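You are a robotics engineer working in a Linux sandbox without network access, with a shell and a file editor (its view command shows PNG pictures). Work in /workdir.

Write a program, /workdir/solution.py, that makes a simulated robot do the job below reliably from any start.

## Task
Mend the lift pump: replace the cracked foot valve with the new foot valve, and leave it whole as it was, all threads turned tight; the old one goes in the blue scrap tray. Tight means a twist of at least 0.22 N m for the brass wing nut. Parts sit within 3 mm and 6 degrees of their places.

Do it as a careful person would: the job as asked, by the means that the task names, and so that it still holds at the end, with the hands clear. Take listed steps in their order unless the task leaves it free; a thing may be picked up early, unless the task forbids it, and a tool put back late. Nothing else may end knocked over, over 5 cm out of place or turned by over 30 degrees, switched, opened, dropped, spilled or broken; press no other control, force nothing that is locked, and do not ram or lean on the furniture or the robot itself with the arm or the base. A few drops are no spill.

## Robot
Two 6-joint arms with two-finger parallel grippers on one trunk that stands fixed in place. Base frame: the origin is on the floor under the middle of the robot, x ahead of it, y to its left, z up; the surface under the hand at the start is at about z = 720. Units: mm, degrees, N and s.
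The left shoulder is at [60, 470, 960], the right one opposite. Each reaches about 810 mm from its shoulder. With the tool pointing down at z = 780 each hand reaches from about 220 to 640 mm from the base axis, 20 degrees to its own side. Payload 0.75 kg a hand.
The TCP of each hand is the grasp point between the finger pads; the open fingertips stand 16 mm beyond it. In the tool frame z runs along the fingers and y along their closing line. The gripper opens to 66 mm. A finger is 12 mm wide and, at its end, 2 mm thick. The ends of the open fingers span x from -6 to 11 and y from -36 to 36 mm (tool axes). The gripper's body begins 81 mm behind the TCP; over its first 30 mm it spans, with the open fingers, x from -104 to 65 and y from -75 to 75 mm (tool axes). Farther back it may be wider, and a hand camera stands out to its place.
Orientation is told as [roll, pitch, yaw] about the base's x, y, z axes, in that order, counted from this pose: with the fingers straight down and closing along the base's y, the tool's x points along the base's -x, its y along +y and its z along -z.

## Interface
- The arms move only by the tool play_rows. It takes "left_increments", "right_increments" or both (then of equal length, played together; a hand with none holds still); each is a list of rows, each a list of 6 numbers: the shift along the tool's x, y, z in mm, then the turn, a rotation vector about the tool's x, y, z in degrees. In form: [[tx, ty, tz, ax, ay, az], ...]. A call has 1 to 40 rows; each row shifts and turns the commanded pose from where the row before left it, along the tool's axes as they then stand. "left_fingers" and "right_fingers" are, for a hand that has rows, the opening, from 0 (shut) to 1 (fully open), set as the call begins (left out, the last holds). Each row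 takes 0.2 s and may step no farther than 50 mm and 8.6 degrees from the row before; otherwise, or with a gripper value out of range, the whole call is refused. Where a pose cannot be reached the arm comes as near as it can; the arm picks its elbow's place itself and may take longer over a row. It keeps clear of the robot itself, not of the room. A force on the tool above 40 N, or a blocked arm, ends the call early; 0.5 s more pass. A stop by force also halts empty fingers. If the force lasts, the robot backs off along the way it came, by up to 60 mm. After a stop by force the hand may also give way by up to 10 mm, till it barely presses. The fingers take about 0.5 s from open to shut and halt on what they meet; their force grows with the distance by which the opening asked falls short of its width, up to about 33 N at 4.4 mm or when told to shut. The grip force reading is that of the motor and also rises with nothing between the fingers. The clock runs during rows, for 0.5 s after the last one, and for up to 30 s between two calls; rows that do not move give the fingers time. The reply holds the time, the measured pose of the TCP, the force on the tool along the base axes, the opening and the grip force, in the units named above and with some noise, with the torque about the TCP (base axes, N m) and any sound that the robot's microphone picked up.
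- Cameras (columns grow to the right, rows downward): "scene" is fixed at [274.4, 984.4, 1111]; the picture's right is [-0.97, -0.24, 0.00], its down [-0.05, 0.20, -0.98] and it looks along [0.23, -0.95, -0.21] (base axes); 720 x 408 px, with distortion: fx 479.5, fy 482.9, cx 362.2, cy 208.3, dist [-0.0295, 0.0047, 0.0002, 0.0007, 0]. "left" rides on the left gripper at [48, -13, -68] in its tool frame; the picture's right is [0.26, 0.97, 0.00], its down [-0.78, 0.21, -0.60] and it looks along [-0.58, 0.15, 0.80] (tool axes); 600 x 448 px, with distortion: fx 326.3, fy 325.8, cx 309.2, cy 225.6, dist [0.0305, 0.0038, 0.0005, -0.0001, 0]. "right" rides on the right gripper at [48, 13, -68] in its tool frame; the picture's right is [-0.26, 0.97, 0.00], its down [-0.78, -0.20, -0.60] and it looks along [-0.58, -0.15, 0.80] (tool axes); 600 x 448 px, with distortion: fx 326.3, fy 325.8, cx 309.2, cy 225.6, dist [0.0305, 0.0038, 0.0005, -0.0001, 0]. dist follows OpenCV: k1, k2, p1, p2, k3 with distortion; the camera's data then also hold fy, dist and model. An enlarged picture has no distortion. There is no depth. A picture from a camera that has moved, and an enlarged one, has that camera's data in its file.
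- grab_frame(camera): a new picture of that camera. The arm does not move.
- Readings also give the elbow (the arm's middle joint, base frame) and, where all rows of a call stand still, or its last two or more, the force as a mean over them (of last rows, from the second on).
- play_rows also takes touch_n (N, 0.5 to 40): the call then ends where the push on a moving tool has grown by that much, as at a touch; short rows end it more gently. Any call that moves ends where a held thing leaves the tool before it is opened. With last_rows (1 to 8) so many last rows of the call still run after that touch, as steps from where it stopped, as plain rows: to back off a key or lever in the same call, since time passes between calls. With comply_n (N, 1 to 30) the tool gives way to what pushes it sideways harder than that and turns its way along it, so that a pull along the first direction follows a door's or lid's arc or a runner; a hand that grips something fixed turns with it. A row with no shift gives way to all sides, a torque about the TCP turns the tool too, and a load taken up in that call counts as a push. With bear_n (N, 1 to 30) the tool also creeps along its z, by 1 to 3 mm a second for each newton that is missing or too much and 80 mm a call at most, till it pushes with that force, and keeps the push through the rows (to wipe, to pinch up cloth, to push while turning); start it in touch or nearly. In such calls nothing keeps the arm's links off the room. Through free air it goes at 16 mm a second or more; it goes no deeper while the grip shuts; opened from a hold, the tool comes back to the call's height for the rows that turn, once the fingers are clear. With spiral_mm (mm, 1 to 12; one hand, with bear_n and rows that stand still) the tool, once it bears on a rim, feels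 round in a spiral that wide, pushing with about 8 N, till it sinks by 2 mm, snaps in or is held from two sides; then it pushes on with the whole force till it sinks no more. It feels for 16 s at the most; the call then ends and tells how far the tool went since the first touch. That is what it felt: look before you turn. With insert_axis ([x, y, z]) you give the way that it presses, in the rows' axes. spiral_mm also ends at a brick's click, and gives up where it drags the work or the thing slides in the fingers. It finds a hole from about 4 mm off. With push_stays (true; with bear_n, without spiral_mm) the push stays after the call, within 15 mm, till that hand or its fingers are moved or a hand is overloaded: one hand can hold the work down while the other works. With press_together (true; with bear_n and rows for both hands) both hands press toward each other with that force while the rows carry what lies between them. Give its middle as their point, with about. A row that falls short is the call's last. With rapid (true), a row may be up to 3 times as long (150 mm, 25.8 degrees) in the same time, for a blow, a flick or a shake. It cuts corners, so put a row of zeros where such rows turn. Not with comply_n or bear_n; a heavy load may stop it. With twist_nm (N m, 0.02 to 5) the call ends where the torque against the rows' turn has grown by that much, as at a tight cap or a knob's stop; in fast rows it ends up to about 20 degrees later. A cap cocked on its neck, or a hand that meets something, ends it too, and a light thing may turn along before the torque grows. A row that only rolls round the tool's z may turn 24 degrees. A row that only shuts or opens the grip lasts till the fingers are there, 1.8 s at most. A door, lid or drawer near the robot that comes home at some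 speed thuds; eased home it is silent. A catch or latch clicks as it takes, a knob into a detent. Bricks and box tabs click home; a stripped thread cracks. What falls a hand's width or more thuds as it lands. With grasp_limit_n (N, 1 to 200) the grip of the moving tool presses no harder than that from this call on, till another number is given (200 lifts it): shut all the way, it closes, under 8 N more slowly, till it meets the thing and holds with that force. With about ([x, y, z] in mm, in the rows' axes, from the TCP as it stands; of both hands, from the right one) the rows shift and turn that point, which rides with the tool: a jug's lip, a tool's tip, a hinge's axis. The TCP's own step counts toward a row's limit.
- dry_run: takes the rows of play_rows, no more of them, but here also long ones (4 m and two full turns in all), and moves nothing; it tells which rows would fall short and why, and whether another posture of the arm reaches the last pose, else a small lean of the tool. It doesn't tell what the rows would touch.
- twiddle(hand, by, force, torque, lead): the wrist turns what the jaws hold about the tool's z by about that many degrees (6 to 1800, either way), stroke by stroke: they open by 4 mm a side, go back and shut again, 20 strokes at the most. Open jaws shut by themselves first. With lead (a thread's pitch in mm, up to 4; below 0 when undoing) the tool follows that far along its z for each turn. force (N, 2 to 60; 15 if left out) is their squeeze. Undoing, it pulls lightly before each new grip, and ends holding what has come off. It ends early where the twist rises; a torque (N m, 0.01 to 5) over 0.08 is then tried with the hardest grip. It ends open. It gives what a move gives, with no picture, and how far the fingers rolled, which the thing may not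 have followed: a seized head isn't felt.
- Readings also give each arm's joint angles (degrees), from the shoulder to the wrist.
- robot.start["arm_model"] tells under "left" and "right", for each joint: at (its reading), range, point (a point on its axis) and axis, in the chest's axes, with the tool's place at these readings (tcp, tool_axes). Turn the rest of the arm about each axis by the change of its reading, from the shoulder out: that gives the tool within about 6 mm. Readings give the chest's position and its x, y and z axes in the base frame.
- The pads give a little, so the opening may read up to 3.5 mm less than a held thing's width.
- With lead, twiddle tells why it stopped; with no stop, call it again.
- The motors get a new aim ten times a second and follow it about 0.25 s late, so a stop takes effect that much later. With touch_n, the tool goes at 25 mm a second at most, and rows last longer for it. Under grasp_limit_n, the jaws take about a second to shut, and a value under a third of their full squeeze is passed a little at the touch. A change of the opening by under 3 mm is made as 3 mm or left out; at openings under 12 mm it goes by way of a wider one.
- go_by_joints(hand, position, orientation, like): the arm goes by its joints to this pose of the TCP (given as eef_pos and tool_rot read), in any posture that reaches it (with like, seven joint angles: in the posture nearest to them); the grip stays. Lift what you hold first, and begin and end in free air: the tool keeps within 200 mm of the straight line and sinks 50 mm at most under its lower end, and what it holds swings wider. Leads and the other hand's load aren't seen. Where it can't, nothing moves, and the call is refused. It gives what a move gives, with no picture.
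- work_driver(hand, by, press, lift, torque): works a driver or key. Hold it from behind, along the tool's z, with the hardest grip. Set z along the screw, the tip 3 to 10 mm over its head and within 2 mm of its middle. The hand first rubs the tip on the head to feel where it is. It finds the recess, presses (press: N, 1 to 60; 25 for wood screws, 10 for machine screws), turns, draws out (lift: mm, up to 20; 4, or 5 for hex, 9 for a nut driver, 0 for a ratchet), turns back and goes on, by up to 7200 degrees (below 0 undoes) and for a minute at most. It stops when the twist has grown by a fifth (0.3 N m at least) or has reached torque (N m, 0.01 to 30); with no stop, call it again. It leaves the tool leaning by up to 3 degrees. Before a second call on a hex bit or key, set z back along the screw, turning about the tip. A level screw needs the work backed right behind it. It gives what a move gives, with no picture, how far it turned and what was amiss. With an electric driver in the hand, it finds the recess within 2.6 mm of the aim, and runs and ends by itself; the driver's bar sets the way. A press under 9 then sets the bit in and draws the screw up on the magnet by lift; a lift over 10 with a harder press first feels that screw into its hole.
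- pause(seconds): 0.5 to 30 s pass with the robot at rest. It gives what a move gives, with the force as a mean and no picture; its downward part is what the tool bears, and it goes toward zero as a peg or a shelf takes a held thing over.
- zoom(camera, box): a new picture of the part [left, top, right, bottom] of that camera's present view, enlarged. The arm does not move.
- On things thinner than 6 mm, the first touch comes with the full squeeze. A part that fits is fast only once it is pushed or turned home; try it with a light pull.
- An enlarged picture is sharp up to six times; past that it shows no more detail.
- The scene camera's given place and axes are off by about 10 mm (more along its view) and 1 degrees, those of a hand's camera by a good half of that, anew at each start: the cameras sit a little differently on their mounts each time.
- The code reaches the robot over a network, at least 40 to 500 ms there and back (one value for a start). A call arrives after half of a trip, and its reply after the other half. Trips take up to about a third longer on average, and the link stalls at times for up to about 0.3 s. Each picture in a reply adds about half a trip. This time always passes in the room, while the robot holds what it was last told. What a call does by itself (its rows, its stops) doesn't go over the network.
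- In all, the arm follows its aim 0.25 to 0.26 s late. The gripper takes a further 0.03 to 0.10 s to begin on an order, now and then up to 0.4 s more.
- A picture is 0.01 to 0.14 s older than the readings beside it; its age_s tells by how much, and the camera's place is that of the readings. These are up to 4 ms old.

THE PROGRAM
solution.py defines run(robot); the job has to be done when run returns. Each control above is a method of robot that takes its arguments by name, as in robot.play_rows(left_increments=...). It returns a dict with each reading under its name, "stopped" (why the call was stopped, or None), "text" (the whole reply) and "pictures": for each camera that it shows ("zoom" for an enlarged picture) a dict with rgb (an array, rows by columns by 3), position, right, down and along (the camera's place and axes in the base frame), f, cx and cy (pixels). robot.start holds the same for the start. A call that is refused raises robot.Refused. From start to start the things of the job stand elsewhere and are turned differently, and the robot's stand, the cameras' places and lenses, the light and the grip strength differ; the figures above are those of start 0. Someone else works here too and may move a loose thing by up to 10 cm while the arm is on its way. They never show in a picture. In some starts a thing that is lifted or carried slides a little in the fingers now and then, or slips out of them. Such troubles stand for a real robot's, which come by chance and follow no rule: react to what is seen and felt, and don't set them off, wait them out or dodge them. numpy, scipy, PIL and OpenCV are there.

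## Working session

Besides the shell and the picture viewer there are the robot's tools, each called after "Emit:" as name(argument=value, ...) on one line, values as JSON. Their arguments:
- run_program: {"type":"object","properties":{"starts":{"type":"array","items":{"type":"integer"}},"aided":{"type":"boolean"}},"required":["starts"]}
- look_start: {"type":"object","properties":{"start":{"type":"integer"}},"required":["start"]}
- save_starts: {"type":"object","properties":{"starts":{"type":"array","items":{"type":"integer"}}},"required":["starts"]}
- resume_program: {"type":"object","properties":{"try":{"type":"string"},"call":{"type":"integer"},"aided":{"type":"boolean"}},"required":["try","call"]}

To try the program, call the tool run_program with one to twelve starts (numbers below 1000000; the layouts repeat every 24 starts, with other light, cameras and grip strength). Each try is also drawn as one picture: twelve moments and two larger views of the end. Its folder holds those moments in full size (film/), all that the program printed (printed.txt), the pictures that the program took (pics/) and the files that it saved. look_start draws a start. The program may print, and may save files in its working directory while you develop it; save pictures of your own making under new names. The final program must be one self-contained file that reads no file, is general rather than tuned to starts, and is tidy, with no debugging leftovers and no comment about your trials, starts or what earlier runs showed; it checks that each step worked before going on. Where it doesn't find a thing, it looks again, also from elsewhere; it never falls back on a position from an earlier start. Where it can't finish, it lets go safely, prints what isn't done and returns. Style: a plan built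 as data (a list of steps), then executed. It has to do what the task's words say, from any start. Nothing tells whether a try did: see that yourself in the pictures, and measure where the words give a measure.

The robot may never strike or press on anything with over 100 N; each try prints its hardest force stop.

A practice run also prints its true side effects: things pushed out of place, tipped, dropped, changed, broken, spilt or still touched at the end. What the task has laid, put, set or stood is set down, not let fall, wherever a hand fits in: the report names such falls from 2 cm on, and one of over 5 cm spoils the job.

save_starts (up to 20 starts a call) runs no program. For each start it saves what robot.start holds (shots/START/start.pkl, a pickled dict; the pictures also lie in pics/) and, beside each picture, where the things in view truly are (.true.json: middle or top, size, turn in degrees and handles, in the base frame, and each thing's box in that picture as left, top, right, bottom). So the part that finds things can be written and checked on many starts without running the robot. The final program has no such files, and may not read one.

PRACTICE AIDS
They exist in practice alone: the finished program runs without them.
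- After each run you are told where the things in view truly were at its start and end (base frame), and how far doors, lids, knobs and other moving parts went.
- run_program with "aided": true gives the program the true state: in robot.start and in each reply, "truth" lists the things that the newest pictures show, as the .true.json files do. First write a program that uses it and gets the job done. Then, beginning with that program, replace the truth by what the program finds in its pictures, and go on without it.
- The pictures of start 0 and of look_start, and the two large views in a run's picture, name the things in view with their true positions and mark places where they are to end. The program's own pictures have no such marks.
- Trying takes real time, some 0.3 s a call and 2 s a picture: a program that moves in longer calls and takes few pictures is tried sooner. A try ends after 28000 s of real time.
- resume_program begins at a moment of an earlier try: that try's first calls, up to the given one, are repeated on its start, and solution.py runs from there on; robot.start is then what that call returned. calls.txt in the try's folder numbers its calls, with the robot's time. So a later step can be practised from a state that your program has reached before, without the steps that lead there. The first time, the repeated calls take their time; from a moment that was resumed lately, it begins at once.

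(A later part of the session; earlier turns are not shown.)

```bash
cd /workdir && cat src/g_hand.py
```

```text
# ---------------------------------------------------------------- handling parts

class Grip(NamedTuple):
    tips: float  # height of the fingertips over the part's underside
    forward: float  # where the part's axis lies on the x of an upright tool
    width: float
    opening: float
    approach: float  # how far over the grip the fingers are clear of the part
    weight: float = 0.0
    yaws: tuple = tuple(range(0, 360, 15))


GRIPS = {
    "knob": Grip(18, 3, 34.5, 60, 24),
    "plunger": Grip(119, 3, 9, 34, 17),
    "nut": Grip(5, 0, 17.3, 49, 22, yaws=(90, 270)),
    "barrel": Grip(77, 3, 55, FULL_OPENING, 42, 5.5, (58, 122, 238, 302)),
    "valve": Grip(13, 3, 20.5, 33, 16, yaws=tuple(range(0, 360, 5))),
}
# For a part that lies anyhow: the height on its axis at which it is widest, and how far off the fingers are clear of it.
WAISTS = {"knob": (25, 36), "nut": (17, 28), "valve": (2, 44)}
SEARCH_PLACES = np.array([(-170, 40), (-110, -260), (-110, 230), (-230, -120), (20, 170), (20, -170)])
LEANS = (0, -6, -12, -16, -20, -24, -28)


def hand_at(x, y, tips, yaw, lean=0.0, forward=0.0):
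    """The tool's pose with its fingertips at this height, leant about their closing line."""
    return upright(x, y, tips, yaw) @ pose(turn=(0, lean, 0)) @ DOWN @ pose((-forward, 0, -TIP[2]))


def grasp_of(name, yaw, lean):
    """The tool's pose in a part's own frame."""
    grip = GRIPS[kind_of(name)]
    return hand_at(0, 0, grip.tips, yaw, lean, 3 if lean else grip.forward)


def swivelled(T, turn):
    """A pose in the hand, turned about the fingertips."""
    return pose(TIP, turn) @ shifted(T, -TIP)


def any_way_round(T):
    return [T @ upright(0, 0, 0, yaw) for yaw in range(0, 360, 5)]


class Handler:
    """Finds, takes, carries and places parts."""

    def __init__(self, arm):
        self.arm, self.bench, self.grip = arm, Bench(arm), GRIPS["knob"]

    @property
    def held(self):
        return next(iter(self.bench.riders(HAND)), None)

    def grips(self):
        """Whether the fingers are as far apart as the part between them is wide."""
        return abs(self.arm.opening - self.grip.width) < 4

    def is_loose(self, name):
        """Whether a part is neither on the pump nor in the hand."""
        there = self.bench.where(name)
        return name not in SEATS or name != self.held and (norm(gap(there, SEATS[name])[:2]) > 12 or not stands(there))

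    def in_seat(self, name, within=2.5):
        return norm(gap(self.bench.where(name), SEATS[name])[:3]) < within and name not in self.bench.riders(HAND)

    def anchors(self):
        """The pump's parts that are in their seats; they help to tell where the camera is."""
        return {name: SEATED for name in ("head", "barrel") if self.in_seat(name, 6)}

    # ---- seeing

    def watch(self, point, tips, yaws=range(0, 360, 30)):
        """Takes a picture of a place from this height."""
        points = self.bench.obstacles()
        views = [hand_at(point[0], point[1], tips, yaw, forward=-back) for yaw in yaws for back in (55, 120)]
        best = max(views, key=lambda T: self.ease(T, self.arm.opening, points, self.bench.riders(HAND), 0.1))
        self.bench.travel(best, None if self.held else FULL_OPENING)
        return self.arm.picture()

    def find(self, name):
        """Seeks a loose part: where it was last, wherever its colours show, and all over the space by the pump."""
        ahead, visited = list(SEARCH_PLACES), []
        if name in self.bench.places:
            last = self.bench.where(name)[:2, 3]
            ahead = [last, *sorted(ahead, key=lambda place: norm(place - last))]
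        ahead *= 2
        while ahead and len(visited) < 18:
            place = ahead.pop(0)
            again = any(norm(place - other) < 30 for other in visited)
            visited.append(place)
            try:
                shot = self.watch(place, 260, (-90, 90)) if again else self.watch(place, 170)
            except Slip:
                raise
            except Trouble:
                continue
            hints = [hint for hint in self.bench.hints(name, shot, place, 330) if hint[0] < 170]
            if self.bench.spot(name, shot, hints):
                return
            ahead = [hint[:2] for hint in hints[:1] if all(norm(hint[:2] - other) > 40 for other in visited)] + ahead
        raise Trouble(f"the {name} is nowhere to be seen")

    def sight(self, name, shot=None):
        """Looks for a part at or near its known place."""
        bench, shot = self.bench, shot or self.arm.picture()
        there = bench.where(name)
        if self.is_loose(name):
            place = (*middle_of(name, there)[:2], apply(there, SKINS[name])[:, 2].min())
            return bench.spot(name, shot, [place], [there]) or bench.spot(name, shot, bench.hints(name, shot, place, 130))
        if kind_of(name) == "nut":
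            on_rod = upright(*SEATS[name][:2, 3], there[2, 3], yaw_of(there))
            guesses = [{name: on_rod @ upright(0, 0, 0, yaw)} for yaw in (0, -25, 25, -55, 55, 90)]
            return name in bench.look({name: ON_ROD, **self.anchors()}, 3, guesses, shot)
        anchors = {other: SEATED for other in self.anchors() if other not in (name, *bench.riders(name))}
        if name in ("plunger", "knob"):
            heights = [there[2, 3] - SEATS[name][2, 3], *np.linspace(0, PLUNGER_STROKE, 7)]
            return name in bench.look({name: SLIDING, **anchors}, 4, [{name: raised(SEATS[name], h)} for h in heights], shot)
        return name in bench.look({name: SEATED if self.in_seat(name, 6) else SHIFTED, **anchors}, shot=shot)

    def locate(self, name):
        """Looks for a part from where the hand is; then, if it should be on the pump, from two sides; then all over."""
        if self.sight(name):
            return
        x, y, z = middle_of(name, self.bench.where(name))
        views = (self.watch((x, y), max(170, z + 100), range(0, 91 * side, 30 * side)) for side in SIDES)
        if self.is_loose(name) or not any(self.sight(name, shot) for shot in views):
            if kind_of(name) not in HEADINGS:
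                raise Trouble(f"the {name} is not seen")
            self.find(name)

    def check_hold(self, others=None):
        """Measures how the held part sits in the fingers."""
        bench, name = self.bench, self.held
        loose = {**bench.with_head(name, IN_HAND), **(others or {})}
        swung = [{name: swivelled(bench.places[name], (0, angle, 0)) @ upright(0, 0, 0, spin)}
                 for spin in ((0, -22, 22) if kind_of(name) == "nut" else [0]) for angle in (0, -12, 12, -24, 24)]
        if not (self.grips() and (name in bench.look(loose, 4) or name in bench.look(loose, 8, swung))):
            raise Trouble(f"the {name} is not in the fingers as it should be")

    # ---- choosing

    def ease(self, tool, opening, points, cargo=(), strain=3.0):
        """How well the hand fits at a pose: its room in mm, less for a long reach or a far turn of the wrist."""
        arm, roll = self.arm, self.arm.roll_at(tool)
        return (min(self.bench.room(tool, opening, points, cargo), 22) - strain * max(0, arm.stretch(tool) - arm.REACH + 2)
                - 3 * max(0, abs(roll) - 160) - 0.01 * abs(roll) - 0.015 * abs(roll - arm.q[5]))

    def upright_grasp(self, name, destinations=(), rise=30.0):
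        """The most upright grasp that has room, and reach to rise this far, here and at one of the destinations."""
        grip, points, there = GRIPS[kind_of(name)], self.bench.obstacles([name]), self.bench.where(name)

        def ease(tool):
            return min(self.ease(raised(tool, height), grip.opening, points) for height in (0, rise))

        rated = [(-99, -99, None)]
        for lean in LEANS:
            grasps = sorted((grasp_of(name, yaw, lean) for yaw in grip.yaws), key=lambda G: -ease(there @ G))
            for G in grasps[:1 if len(grip.yaws) > 4 else 4]:
                if self.is_loose(name) and not self.arm.can_take(there @ G):
                    continue
                both = min(ease(there @ G), max(max(ease(T @ G) for T in destinations or [there]), -4))
                rated.append((min(both, 8) + 0.02 * both - 0.12 * abs(lean), ease(there @ G), G))
            if max(entry[0] for entry in rated) > 5:
                break
        _, room, grasp = max(rated, key=lambda entry: entry[0])
        if room < (1 if self.is_loose(name) and kind_of(name) in WAISTS else -6):
            raise Cramped(f"the hand has no room at the {name}")
        return grip, grasp

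    def most_promising(self, rated, what):
        """Of (rating, tool pose, thing), the thing with the best rating whose pose the joints can take."""
        for rating, tool, thing in sorted(rated, key=lambda entry: -entry[0]):
            if rating > -25 and self.arm.can_take(tool) and self.arm.can_take(raised(tool, 40)):
                return thing
        raise Trouble(f"the hand has no room to {what}")

    def rough_grasp(self, name):
        """Any grasp that has room; best, on a fallen part, is one across its axis and leant the way it has fallen."""
        (waist, approach), points, there = WAISTS[kind_of(name)], self.bench.obstacles([name]), self.bench.where(name)
        body, tilt, rated = apply(there, SKINS[name]), tilt_of(there), []
        heading = np.degrees(np.arctan2(there[1, 2], there[0, 2])) if 25 < tilt < 155 else yaw_of(there)
        for turn in range(0, 360, 30):
            across = not stands(there) and (turn % 180 == 0 or tilt > 155 and kind_of(name) != "nut")
            point = apply(there, (0, 0, waist)) if across else middle_of(name, there)
            for lean in range(-42, 43, 7):
                tool = hand_at(*point, heading + turn, lean, 3) @ pose((0, 0, 8))
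                tool = raised(tool, max(0, body[:, 2].min() - 1 - apply(tool, FINGERS[1][0].points)[:, 2].min()))
                local = apply(inv(tool), body)
                opening = min(FULL_OPENING, 2 * np.abs(local[np.abs(local[:, 0] - 3) < 14, 1]).max() + 16)
                ease = min(self.ease(tool @ pose((0, 0, -back)), opening, points) for back in (0, approach + 25))
                gain = -50 - abs(lean) / 4 if not across else abs(lean) if tilt > 155 else lean * np.cos(np.radians(turn))
                rating = min(3 * ease, 12 + 0.1 * ease) + 0.2 * min(gain, max(tilt - 55, 0))
                rated.append((rating, tool, (Grip(waist, 3, np.nan, opening, approach), inv(there) @ tool)))
        return self.most_promising(rated, f"take the {name}")

    def most_upright(self, name, place):
        """The most nearly upright pose in which the hand can bring the held part to a place."""
        points, rated = self.bench.obstacles(), []
        for yaw in range(0, 360, 20):
            for lean in range(-48, 49, 6):
                T = resting(name, hand_at(0, 0, 0, yaw, lean) @ self.bench.places[name], place)
                tool = self.tool_for(name, T)
                next_grasp = hand_at(*place[:2], 15, yaw, -0.8 * lean)
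                ease = min(self.ease(G, self.grip.opening, points) for G in (tool, tool if stands(T) else next_grasp))
                rated.append((min(3 * ease, 15 + 0.1 * ease) - 0.15 * tilt_of(T) - 0.02 * abs(lean), tool, T))
        return self.most_promising(rated, f"stand the {name} up")

    def free_place(self, name, margin=0.0):
        """A place on the table near the pump that leaves the hand room, both there and at all other things."""
        arm, bench, tall = self.arm, self.bench, name == "barrel"
        points = np.vstack([apply(bench.where(other), SKINS[other])[::3] for other in bench.places
                            if other not in bench.riders(HAND)])
        need, rated = np.where(points[:, 2] > 70, 105, 55) + 50 * tall + margin, []
        for x, y in ((x, y) for x in range(-260, 1, 20) for y in range(-260, 301, 20)):
            ahead = apply(inv(arm.calibration.stand()), (x, y, 0))[0]
            stretch = arm.stretch(hand_at(x, y, 100 + 100 * tall, 0))
            spare = min((norm(points[:, :2] - (x, y)) - need).min(), ahead - 310 - margin,
                        arm.REACH - 25 - margin - stretch, stretch - 290)
            rated.append((min(spare, 15) * 4 - 0.5 * np.hypot(x, y), x, y))
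        return np.array([*max(rated)[1:], 0.0])

    def tool_for(self, name, T):
        """The tool's pose that gives the held part, or one that rides on it, this pose."""
        return T @ inv(self.bench.where(name, tool=np.eye(4)))

    def easiest(self, name, poses, strain=3.0):
        points = self.bench.obstacles()
        return max(poses, key=lambda T: self.ease(self.tool_for(name, T), self.grip.opening, points, strain=strain))

    # ---- taking

    def adjust(self, goal, within, name):
        """Moves the hand a short way to a goal over a part, as exactly as the room about it allows."""
        arm, bench = self.arm, self.bench
        goal = arm.within_reach(goal)
        if bench.room(raised(goal, 15), arm.opening, bench.obstacles([name]), bench.riders(HAND)) > 11:
            return arm.settle(goal, within)
        for _ in range(3):
            off = gap(arm.tool, goal)
            if norm(off[:2]) > max(within, 1.2) or abs(off[2]) > 2:
                arm.move(goal, speed=40)

    def close_in(self, name, choose):
        """Brings the open fingers round a part, looking twice on the way. `choose` gives the grip and the grasp."""
        arm, bench = self.arm, self.bench
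        stood = stands(bench.where(name))

        def hover(height):
            tool = bench.where(name) @ grasp
            return raised(tool, height) if grip in GRIPS.values() or not self.is_loose(name) else tool @ pose((0, 0, -height))

        def is_still_there(within):
            before = hover(0)
            self.locate(name)
            if stands(bench.where(name)) != stood:
                raise Trouble(f"the {name} does not lie as it seemed to")
            off = gap(before, hover(0))
            return norm(off[:3]) < within and norm(off[3:]) < 20 and norm(gap(arm.tool, before)[:3]) < grip.approach + 45

        for _ in range(6):
            grip, grasp = choose()
            self.grip = grip
            bench.travel(hover(grip.approach + 25), grip.opening)
            if is_still_there(20):
                self.adjust(hover(grip.approach), 1.5, name)
                if is_still_there(5):
                    self.adjust(hover(grip.approach), 1.2, name)
                    arm.feel(hover(0), speed=40)
                    return arm.touch_up(hover(0))
        raise Trouble(f"the hand could not be lined up with the {name}")

    def shut_on(self, name):
        self.arm.grip(0)
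        if not self.grips():
            raise Trouble(f"the fingers missed the {name}")

    def hold(self, name):
        """Notes that the part is in the hand, midway between the fingers, which square it if it is nearly so."""
        self.bench.put(name, self.bench.where(name), HAND)
        T = self.bench.places[name]
        if abs(T[1, 2]) < 0.4:
            T = swivelled(T, np.degrees(np.cross(T[:3, 2], T[:3, 2] * (1, 0, 1))))
        self.bench.places[name] = shifted(T, (0, -middle_of(name, T)[1], 0))
        self.arm.load = self.grip.weight

    def reach_for(self, name, destinations=(), rise=30.0):
        """Shuts the fingers on a part that stands upright."""
        self.close_in(name, lambda: self.upright_grasp(name, destinations, rise))
        self.shut_on(name)

    def is_handy(self, name):
        """Whether a part stands upright where the hand has room for it."""
        try:
            return stands(self.bench.where(name)) and bool(self.upright_grasp(name))
        except Cramped:
            return False

    def make_handy(self, name):
        """Brings a loose part into the open and stands it up: it is taken leaning one way and set down leaning the other."""
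        for _ in range(7):
            if kind_of(name) not in WAISTS or not self.is_loose(name) or self.is_handy(name):
                return
            self.close_in(name, lambda: self.rough_grasp(name))
            if 3 < self.arm.grip(0) < self.grip.opening - 4:
                self.hold(name)
                self.arm.move(raised(self.arm.tool, 35), speed=60)
                self.lay_aside()
            else:
                self.back_off()
            self.locate(name)
        raise Trouble(f"the {name} could not be stood up in the open")

    def suits(self, name, destinations):
        """Whether the hand, as it holds a part, has room to bring it to one of these poses."""
        points = self.bench.obstacles()
        return any(self.ease(self.tool_for(name, T), self.grip.opening, points) > 4 for T in destinations)

    def pick_up(self, name, destinations=(), rise=30.0):
        """Lifts a part, unless it is in the hand already. A hold that suits no destination is changed in the open."""
        for last in (False, True):
            if self.held != name:
                self.make_handy(name)
                self.reach_for(name, destinations, rise)
                self.hold(name)
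                self.arm.move(raised(self.arm.tool, 28), speed=60)
            self.check_hold()
            if last or not destinations or self.suits(name, destinations):
                return
            self.park(name)

    # ---- placing

    def back_off(self):
        """Opens the fingers and draws them up clear of the part. Empty ones, which could jam, open afterward."""
        arm = self.arm
        arm.load = 0.0
        arm.relax()
        if arm.opening > 3 and arm.grip(self.grip.opening) < self.grip.opening - 4:
            arm.grip(arm.opening - 3)
        arm.move(raised(arm.tool, self.grip.approach + 12), speed=60)
        if arm.opening < self.grip.opening - 4:
            arm.grip(self.grip.opening)

    def set_down(self, name, place, by_sight=True):
        """Lowers the held part till it rests in this pose, and lets it go."""
        arm, bench = self.arm, self.bench
        floor = apply(place, SKINS[name])[:, 2].min()
        bench.travel(self.tool_for(name, raised(place, 36)))
        if by_sight:
            self.check_hold()
        arm.move(self.tool_for(name, raised(place, 10)), speed=60)
        sunk = raised(arm.tool, floor - 5 - apply(bench.where(name), SKINS[name])[:, 2].min())
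        arm.load = 0.0
        arm.feel(sunk)
        there = bench.where(name)
        turn = upright(0, 0, 0, yaw_of(there)) if stands(place) else there
        bench.put(name, resting(name, turn, (*middle_of(name, there)[:2], floor)))
        self.back_off()

    def park(self, name):
        """Sees to it that a part which is off the pump stands on the table."""
        if self.held == name:
            self.set_down(name, self.easiest(name, any_way_round(pose(self.free_place(name)))))
        self.locate(name)
        self.make_handy(name)

    def line_up(self, name, T, within, others=None):
        """Brings the held part to a pose in free air, by sight."""
        for _ in range(4):
            self.check_hold(others)
            off = gap(self.bench.where(name), T)
            if norm(off[:2]) < within and abs(off[2]) < 2.5 and norm(off[3:]) < 1.5:
                return
            self.adjust(self.tool_for(name, T), within * 0.7, name)

    def insert(self, name, seat, force, within):
        """Lowers the held part to its seat, feeling round where it stays on a rim. Tells whether it is in."""
        arm, bench = self.arm, self.bench
        if arm.feel(raised(arm.tool, seat[2, 3] - bench.where(name)[2, 3]), speed=20):
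            raise Trouble(f"something is in the way of the {name}")
        arm.bear(-force - arm.load)
        if bench.where(name)[2, 3] > seat[2, 3] + within:
            arm.seek(force)
            arm.bear(-force - arm.load)
        self.check_hold(self.anchors())
        off = gap(bench.where(name), seat)
        return abs(off[2]) < within and norm(off[:2]) < 3.5

    def lay_aside(self):
        """Sets the held part down at a free place, as nearly upright as the hand can."""
        name = self.held
        self.set_down(name, self.most_upright(name, self.free_place(name, 45)), by_sight=False)

    def recover(self, trouble, afresh):
        """Gets the hand clear after a trouble, and finds a part that has left the fingers.

        A part that is still held is kept, unless the step is to begin afresh or the hold has changed.
        """
        arm, bench, name = self.arm, self.bench, self.held
        if name is None:
            return self.back_off()
        if arm.opening > 3 and not isinstance(trouble, Slip):
            arm.feel(raised(arm.tool, 15))
            if self.grips() and not afresh:
                return
            self.lay_aside()
        else:
            there = bench.where(name)
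            seated = norm(gap(there, SEATS[name])[:2]) < 12
            height = THREAD_TOP if kind_of(name) == "nut" else SEATS[name][2, 3]
            bench.put(name, upright(*there[:2, 3], height if seated else 0, yaw_of(there)))
            self.back_off()
        self.locate(name)
```

```bash
cd /workdir && cat src/e_arm.py
```

```text
# ---------------------------------------------------------------- the arm

class Trouble(Exception):
    """Something did not work."""


class Slip(Trouble):
    """A part has left the fingers."""


class Cramped(Trouble):
    """The hand has no room for its usual grasp."""


class Chain:
    """The arm's six joints as the robot describes them; the last counts to the left, seen from over the tool."""
    USED = [0, 1, 3, 4, 5, 6]

    def __init__(self, start, hand):
        model, chest = start["arm_model"][hand], np.array(start["chest position"], float)
        self.tool = pose(model["tcp"] + chest, Rot.from_matrix(np.array(model["tool_axes"]).T).as_rotvec(degrees=True))
        self.points, self.axes = np.array(model["point"])[self.USED] + chest, np.array(model["axis"])[self.USED]
        self.signs = np.r_[np.ones(5), -np.sign(self.axes[5] @ self.tool[:3, 2])]
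        self.zero, self.ranges = np.array(model["at"])[self.USED] * self.signs, np.array(model["range"])[self.USED]
        self.points[5], self.axes[5] = self.tool[:3, 3], -self.tool[:3, 2]
        self.axes /= norm(self.axes)[:, None]

    def forward(self, q):
        """The tool's pose and how it moves with each joint, per degree."""
        T, points, axes = np.eye(4), [], []
        turns = Rot.from_rotvec(self.axes * (q - self.zero)[:, None], degrees=True).as_matrix()
        for point, axis, R in zip(self.points, self.axes, turns):
            points.append(apply(T, point))
            axes.append(T[:3, :3] @ axis)
            joint = np.eye(4)
            joint[:3, :3], joint[:3, 3] = R, point - R @ point
            T = T @ joint
        T = T @ self.tool
        return T, np.vstack([np.radians(np.cross(axes, T[:3, 3] - points)).T, np.transpose(axes)])

    def spare(self, q):
        """How many degrees the joints keep from their ends, and the wrist from being straight."""
        return min((q - self.ranges[:, 0]).min(), (self.ranges[:, 1] - q).min(), q[4] * np.cos(np.radians(q[3])) - 8)

    def inverse(self, goal, q):
        for _ in range(20):
            T, J = self.forward(q)
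            step = np.linalg.solve(J.T @ J + 1e-4 * np.eye(6), J.T @ gap(T, goal))
            q = q + step / max(1.0, np.abs(step).max() / 20)
            if np.abs(step).max() < 1e-2:
                break
        return q


class Calibration:
    """A Kalman filter for where the hand and its camera truly are, given the joint readings."""
    STAND, ZEROS, SAG, MOUNT, LOCAL = slice(0, 6), slice(6, 11), slice(11, 14), slice(14, 20), slice(20, 26)
    LOCAL_SPREAD = np.array([0.6, 0.6, 0.6, 0.2, 0.2, 0.2])

    def __init__(self, chain, origin, mount, mount_cov):
        self.chain, self.stand0, self.mount0 = chain, inv(origin), mount
        self.x = np.zeros(26)
        self.cov = np.diag(np.r_[25, 25, 4, 0.3, 0.3, 6, 1, 1.5, 2.5, 2.5, 2.5, 0.4, 0.4, 0.4,
                                 np.zeros(6), self.LOCAL_SPREAD] ** 2)
        self.cov[self.MOUNT, self.MOUNT] = mount_cov
        self.last_q = None

    def stand(self, x=None):
        """The robot's base frame in the world."""
        return nudge((self.x if x is None else x)[self.STAND]) @ self.stand0

    def mount(self, x=None):
        """The camera on the hand."""
        return self.mount0 @ nudge((self.x if x is None else x)[self.MOUNT])

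    def tool(self, q, x=None):
        x = self.x if x is None else x
        lever = self.chain.forward(q)[1][2, [1, 2, 4]] / 8
        bent = q + np.r_[0, x[self.ZEROS]]
        bent[[1, 2, 4]] += x[self.SAG] * lever
        return self.stand(x) @ self.chain.forward(bent)[0] @ nudge(x[self.LOCAL])

    def camera(self, q, x=None):
        return self.tool(q, x) @ self.mount(x)

    def joints(self, goal, q):
        """The readings at which the tool will truly be at the goal."""
        for _ in range(3):
            q = self.chain.inverse(self.chain.forward(q)[0] @ inv(self.tool(q)) @ goal, q)
        return q

    def expect(self, q):
        """The camera's pose at these readings, and a root of its covariance."""
        kept = 0.0 if self.last_q is None else np.exp(-0.05 - np.abs(q - self.last_q).max() / 25)
        fade = np.r_[np.ones(20), np.full(6, kept)]
        self.x, self.cov, self.last_q = self.x * fade, self.cov * np.outer(fade, fade), q
        self.cov[self.LOCAL, self.LOCAL] += np.diag(self.LOCAL_SPREAD ** 2) * (1 - kept ** 2)
        camera = self.camera(q)
        self.slopes = np.array([six(inv(camera) @ self.camera(q, self.x + d)) for d in np.eye(26) * 1e-3]).T * 1e3
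        self.root = np.linalg.cholesky(self.slopes @ self.cov @ self.slopes.T)
        return camera, self.root

    def learn(self, x, cov):
        """Takes in what a picture said of the pose last expected, in units of that root."""
        gain = self.cov @ np.linalg.solve(self.root, self.slopes).T
        self.x = self.x + gain @ x
        self.cov = self.cov - gain @ (np.eye(6) - cov) @ gain.T


class Arm:
    """Moves one arm to true poses.

    Each joint is a spring that sticks within a band. Its aim is the wanted reading, plus its droop, plus the
    band in the way it goes, plus the stretch that makes the tool push up or down with the wanted force.
    """
    BAND = np.array([0.33, 0.72, 0.5, 0.12, 0.2, 0.3])
    DROOP = np.array([0.0, -0.75, 0.4, 0.0, -0.45, 0.0])
    STIFFNESS = np.array([43.0, 265.0, 227.0, 20.0, 37.0, 22.0])  # N m a radian
    WRIST, REACH, ROLL = np.array([0.0, 0.0, -200.0]), 592.0, 171.0

    def __init__(self, robot, hand):
        self.robot, self.hand = robot, hand
        self.chain = Chain(robot.start, hand)
        self.heard = []
        self.read(robot.start)
        self.aim, self.droop, self.way, self.load = self.q.copy(), self.DROOP.copy(), np.zeros(6), 0.0
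        self.given_mount = inv(self.chain.forward(self.q)[0]) @ View(robot.start["pictures"][hand]).given
        self.calibration = Calibration(self.chain, upright(0, 0, TABLE_Z), self.given_mount, np.eye(6))

    def read(self, reply):
        self.reply = reply
        self.heard += re.findall(r"heard: (.*)", reply["text"])
        T = np.eye(4)
        T[:3, :3] = Rot.from_euler("xyz", self.reading("tool_rot"), degrees=True).as_matrix()
        T = shifted(T @ DOWN, self.reading("eef_pos"))
        q = self.reading("joint angles")[Chain.USED] * self.chain.signs
        there, J = self.chain.forward(q)
        weight = np.array([0.5, 0.5, 0.5, 0.7, 0.7, 0.7])
        self.q = q + np.linalg.lstsq(np.vstack([J * weight[:, None], np.eye(6)]),
                                     np.r_[gap(there, T) * weight, np.zeros(6)], rcond=None)[0]

    def reading(self, name):
        return np.array(self.reply[f"{self.hand}_{name}"], float)

    @property
    def opening(self):
        return float(self.reading("grip_width"))

    @property
    def tool(self):
        return self.calibration.tool(self.q)

    @property
    def shoulder(self):
        return apply(self.calibration.stand(), self.chain.points[1])

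    def picture(self):
        """A new view of the hand's camera, and the joint readings that go with it."""
        view = View(self.robot.grab_frame(camera=self.hand)["pictures"][self.hand])
        return view, self.chain.inverse(view.given @ inv(self.given_mount), self.q)

    def stretch(self, goal):
        return norm(apply(goal, self.WRIST) - self.shoulder)

    def azimuth(self, point):
        to = np.asarray(point)[:2] - self.shoulder[:2]
        return np.degrees(np.arctan2(to[1], to[0]))

    def roll_at(self, goal):
        """About what the last joint reads at a pose."""
        bias = self.calibration.x[Calibration.ZEROS][-1]
        return wrap(yaw_of(goal) - self.azimuth(apply(goal, self.WRIST)) - bias)

    def can_take(self, goal):
        """Whether the joints keep well clear of their ends at a pose."""
        return self.chain.spare(self.calibration.joints(goal, np.r_[self.q[:3], 0, 80, self.roll_at(goal)])) > 10

    def within_reach(self, goal):
        """The pose, leant outward about the fingertips by as much as the arm needs to reach it."""
        pivot = upright(*apply(goal, TIP), self.azimuth(goal[:3, 3]))
        for _ in range(30):
            excess = self.stretch(goal) - self.REACH
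            if excess < 0.02:
                return goal
            goal = pivot @ pose(turn=(0, -min(excess / 3.8, 3), 0)) @ inv(pivot) @ goal
            if lean_of(goal) > 60:
                break
        raise Trouble("a place is out of reach")

    def play(self, aims, opening=None, **options):
        """Plays rows through these joint aims. Gives why it stopped, if it did."""
        if opening is not None:
            options[f"{self.hand}_fingers"] = float(np.clip(opening / FULL_OPENING, 0, 1))
        last, steps = self.aim, []
        for aim in aims:
            whole = six(inv(self.chain.forward(last)[0]) @ self.chain.forward(aim)[0])
            only_roll = np.abs(aim - last)[:5].max() < 1e-9
            rows = abs(aim - last)[5] / 23 if only_roll else max(norm(whole[:3]) / 45, norm(whole[3:]) / 8)
            steps += list(np.linspace(last, aim, max(1, int(np.ceil(rows))) + 1)[1:])
            last = aim
        poses = [self.chain.forward(q)[0] for q in [self.aim] + steps]
        rows = [np.round(six(inv(a) @ b), 5).tolist() for a, b in zip(poses, poses[1:])]
        for first in range(0, len(rows), 40):
            self.read(self.robot.play_rows(**{f"{self.hand}_increments": rows[first:first + 40]}, **options))
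            self.aim = steps[min(first + 40, len(steps)) - 1]
            if self.reply["stopped"]:
                self.aim, self.way = self.q.copy(), np.zeros(6)
                self.droop = np.clip(self.droop, self.DROOP - 0.5, self.DROOP + 0.5)
                if "left the tool" in self.reply["stopped"]:
                    raise Slip("a part slipped out of the fingers")
                return self.reply["stopped"]
        return None

    def line(self, start, goal, speed):
        """Poses a row apart on the straight way between two; between far different leans the tool comes upright."""
        shift, swings = goal[:3, 3] - start[:3, 3], (swing_of(start), swing_of(goal))
        level = [pose(turn=-swing) @ T for swing, T in zip(swings, (start, goal))]
        spin = wrap(yaw_of(level[1]) - yaw_of(level[0]))
        spin += 360 * np.round((self.roll_at(level[1]) - self.roll_at(level[0]) - spin) / 360)
        change = norm(swings[1] - swings[0])
        dip = ramp(change, 20, 40)
        n = int(np.ceil(max(norm(shift) / (speed * 0.2), abs(spin) / 7.5, change * (1 + dip) / 3, 1e-3) * 1.3))
        t = np.arange(1, n + 1) / n
        for s in t - 0.3 * np.sin(2 * np.pi * t) / (2 * np.pi):
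            swing = (swings[0] * (1 - s) + swings[1] * s) * (1 - dip * np.sin(np.pi * s))
            between = pose(turn=swing) @ upright(0, 0, 0, spin * s) @ level[0]
            between[:3, 3] = start[:3, 3] + shift * s
            yield self.within_reach(between)

    def path(self, goals, speed):
        """Joint readings along straight lines through the goals."""
        path = [self.q]
        for start, goal in zip([self.tool, *goals], goals):
            for between in self.line(start, goal, speed):
                path.append(self.calibration.joints(between, path[-1]))
        if min(map(self.chain.spare, path[1:])) < min(self.chain.spare(self.q), 0) - 1:
            raise Trouble("the joints cannot go that way")
        return path[1:]

    def offset(self, q, lift=0.0):
        """What to add to the readings q to hold them against the droop, the load and this further force."""
        return self.droop + (self.load + lift) * self.chain.forward(q)[1][2] * 3.283 / self.STIFFNESS

    def follow(self, path, opening=None, learn=0.0, **options):
        """Plays a path of readings. In free air it may learn how far the joints hang back, where that moves the tool."""
        aims, anchor, run = [], self.q.copy(), np.zeros(6)
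        for before, q, after in zip([self.q] + path, path, path[1:] + path[-1:]):
            going = np.abs(after - anchor) > 0.1
            way = np.where(going, np.sign(after - anchor), self.way)
            anchor, run = np.where(going, q, anchor), np.where(way == self.way, run, 0) + np.abs(q - before)
            self.way = way
            aims.append(q + self.offset(q) + way * self.BAND)
        stopped = self.play(aims + aims[-1:], opening, **options)
        if not stopped:
            _, effects, ways = np.linalg.svd(self.chain.forward(self.q)[1])
            telling = ways[effects > 0.4]
            self.droop += learn * (run > 0.5) * (telling.T @ telling @ (path[-1] - self.q))
        return stopped

    def move(self, *goals, speed=150.0, opening=None):
        """Goes through the goals in free air."""
        stopped = self.follow(self.path(goals, speed), opening, learn=0.5)
        if stopped:
            raise Trouble(f"the arm was stopped: {stopped}")
        if norm(self.tool[:3, 3] - self.within_reach(goals[-1])[:3, 3]) > 15:
            raise Trouble("the arm did not get to where it was sent")

    def feel(self, *goals, speed=30.0):
        """Goes through the goals as far as what it touches lets it."""
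        return self.follow(self.path(goals, speed))

    def settle(self, goal, within=0.7, tries=3):
        """Comes down on a goal in free air, all joints running, till the readings agree with it."""
        for _ in range(tries):
            off = gap(self.tool, goal)
            if norm(off[:2]) < within and abs(off[2]) < 2 and norm(off[3:]) < 0.8:
                return
            q = self.calibration.joints(goal, self.q)
            back = self.calibration.joints(self.within_reach(raised(goal, 15)), q) - q
            back = np.where(back < -0.05, -1, 1) * np.maximum(np.abs(back), 0.8)
            start = [self.q + (q + back - self.q) * s for s in (0.5, 1)]
            stopped = self.follow(start + [q + back * s for s in (1, 0.85, 0.6, 0.35, 0.15, 0.04, 0)], learn=0.85)
            if stopped:
                raise Trouble(f"the arm was stopped: {stopped}")

    def touch_up(self, goal):
        """Makes good what the joints' friction has left of a way to a goal, but presses on nothing hard."""
        for _ in range(8):
            off = apply(goal, TIP) - apply(self.tool, TIP)
            if norm(off[:2]) < 1.6 and abs(off[2]) < 1.8:
                return
            J = self.calibration.stand()[:3, :3] @ self.chain.forward(self.q)[1][:3]
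            strain, most = J @ (self.aim - self.q - self.offset(self.q)), 1.5 * np.abs(J) @ self.BAND + 2
            slack = (strain * off < 0) & (np.abs(off) > 1.5)
            step = np.clip(strain * ~slack + off, -most, most) - strain
            if norm(step) < 0.7 or self.play([self.aim + np.linalg.pinv(J) @ step] * 2):
                return

    def rub(self, radius):
        """Goes round in a widening spiral and comes back to the middle."""
        tool, turns = self.tool, np.arange(1, 25) / 8
        reach = radius * np.minimum(0.25 + turns / 2.5, (3 - turns) * 2).clip(0, 1)
        goals = [shifted(tool, (r * np.cos(a), r * np.sin(a), 0)) for r, a in zip(reach, 2 * np.pi * turns)]
        self.follow([self.calibration.joints(goal, self.q) for goal in goals])

    def bear(self, lift, rows=3, over=None):
        """Pulls up (or, below zero, pushes down) with this force from where the tool stands, or plumb over a pose."""
        q = self.q if over is None else self.calibration.joints(raised(over, self.tool[2, 3] - over[2, 3]), self.q)
        push = self.chain.forward(q)[1][2]
        self.way = np.where(np.abs(push) > 1.5, np.sign(lift * push), 0.0)
        aim = q + self.offset(q, lift) + self.way * self.BAND
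        return self.play([*np.linspace(self.aim, aim, rows + 1)[1:], aim])

    def seek(self, force):
        """Has the robot feel round for the hole under the held part. The stop at the end makes the aim known again."""
        down = -self.chain.forward(self.aim)[0][2, :3]
        if not self.play([self.aim] * 2, bear_n=force, spiral_mm=4, insert_axis=down.tolist()):
            deeper = self.chain.inverse(raised(self.chain.forward(self.aim)[0], -30), self.aim)
            self.play([*np.linspace(self.aim, deeper, 21)[1:]], touch_n=1.5)

    def relax(self):
        self.bear(0.0, 1)

    def roll(self, angle, step=23.0, **options):
        """Turns the last joint alone; above zero is to the left, seen from above."""
        n, self.way[5] = int(np.ceil(abs(angle) / step)), np.sign(angle)
        return self.play([self.aim + np.eye(6)[5] * angle * k / n for k in range(1, n + 1)], **options)

    def grip(self, opening, **options):
        self.play([self.aim] * 3, opening, **options)
        return self.opening
```

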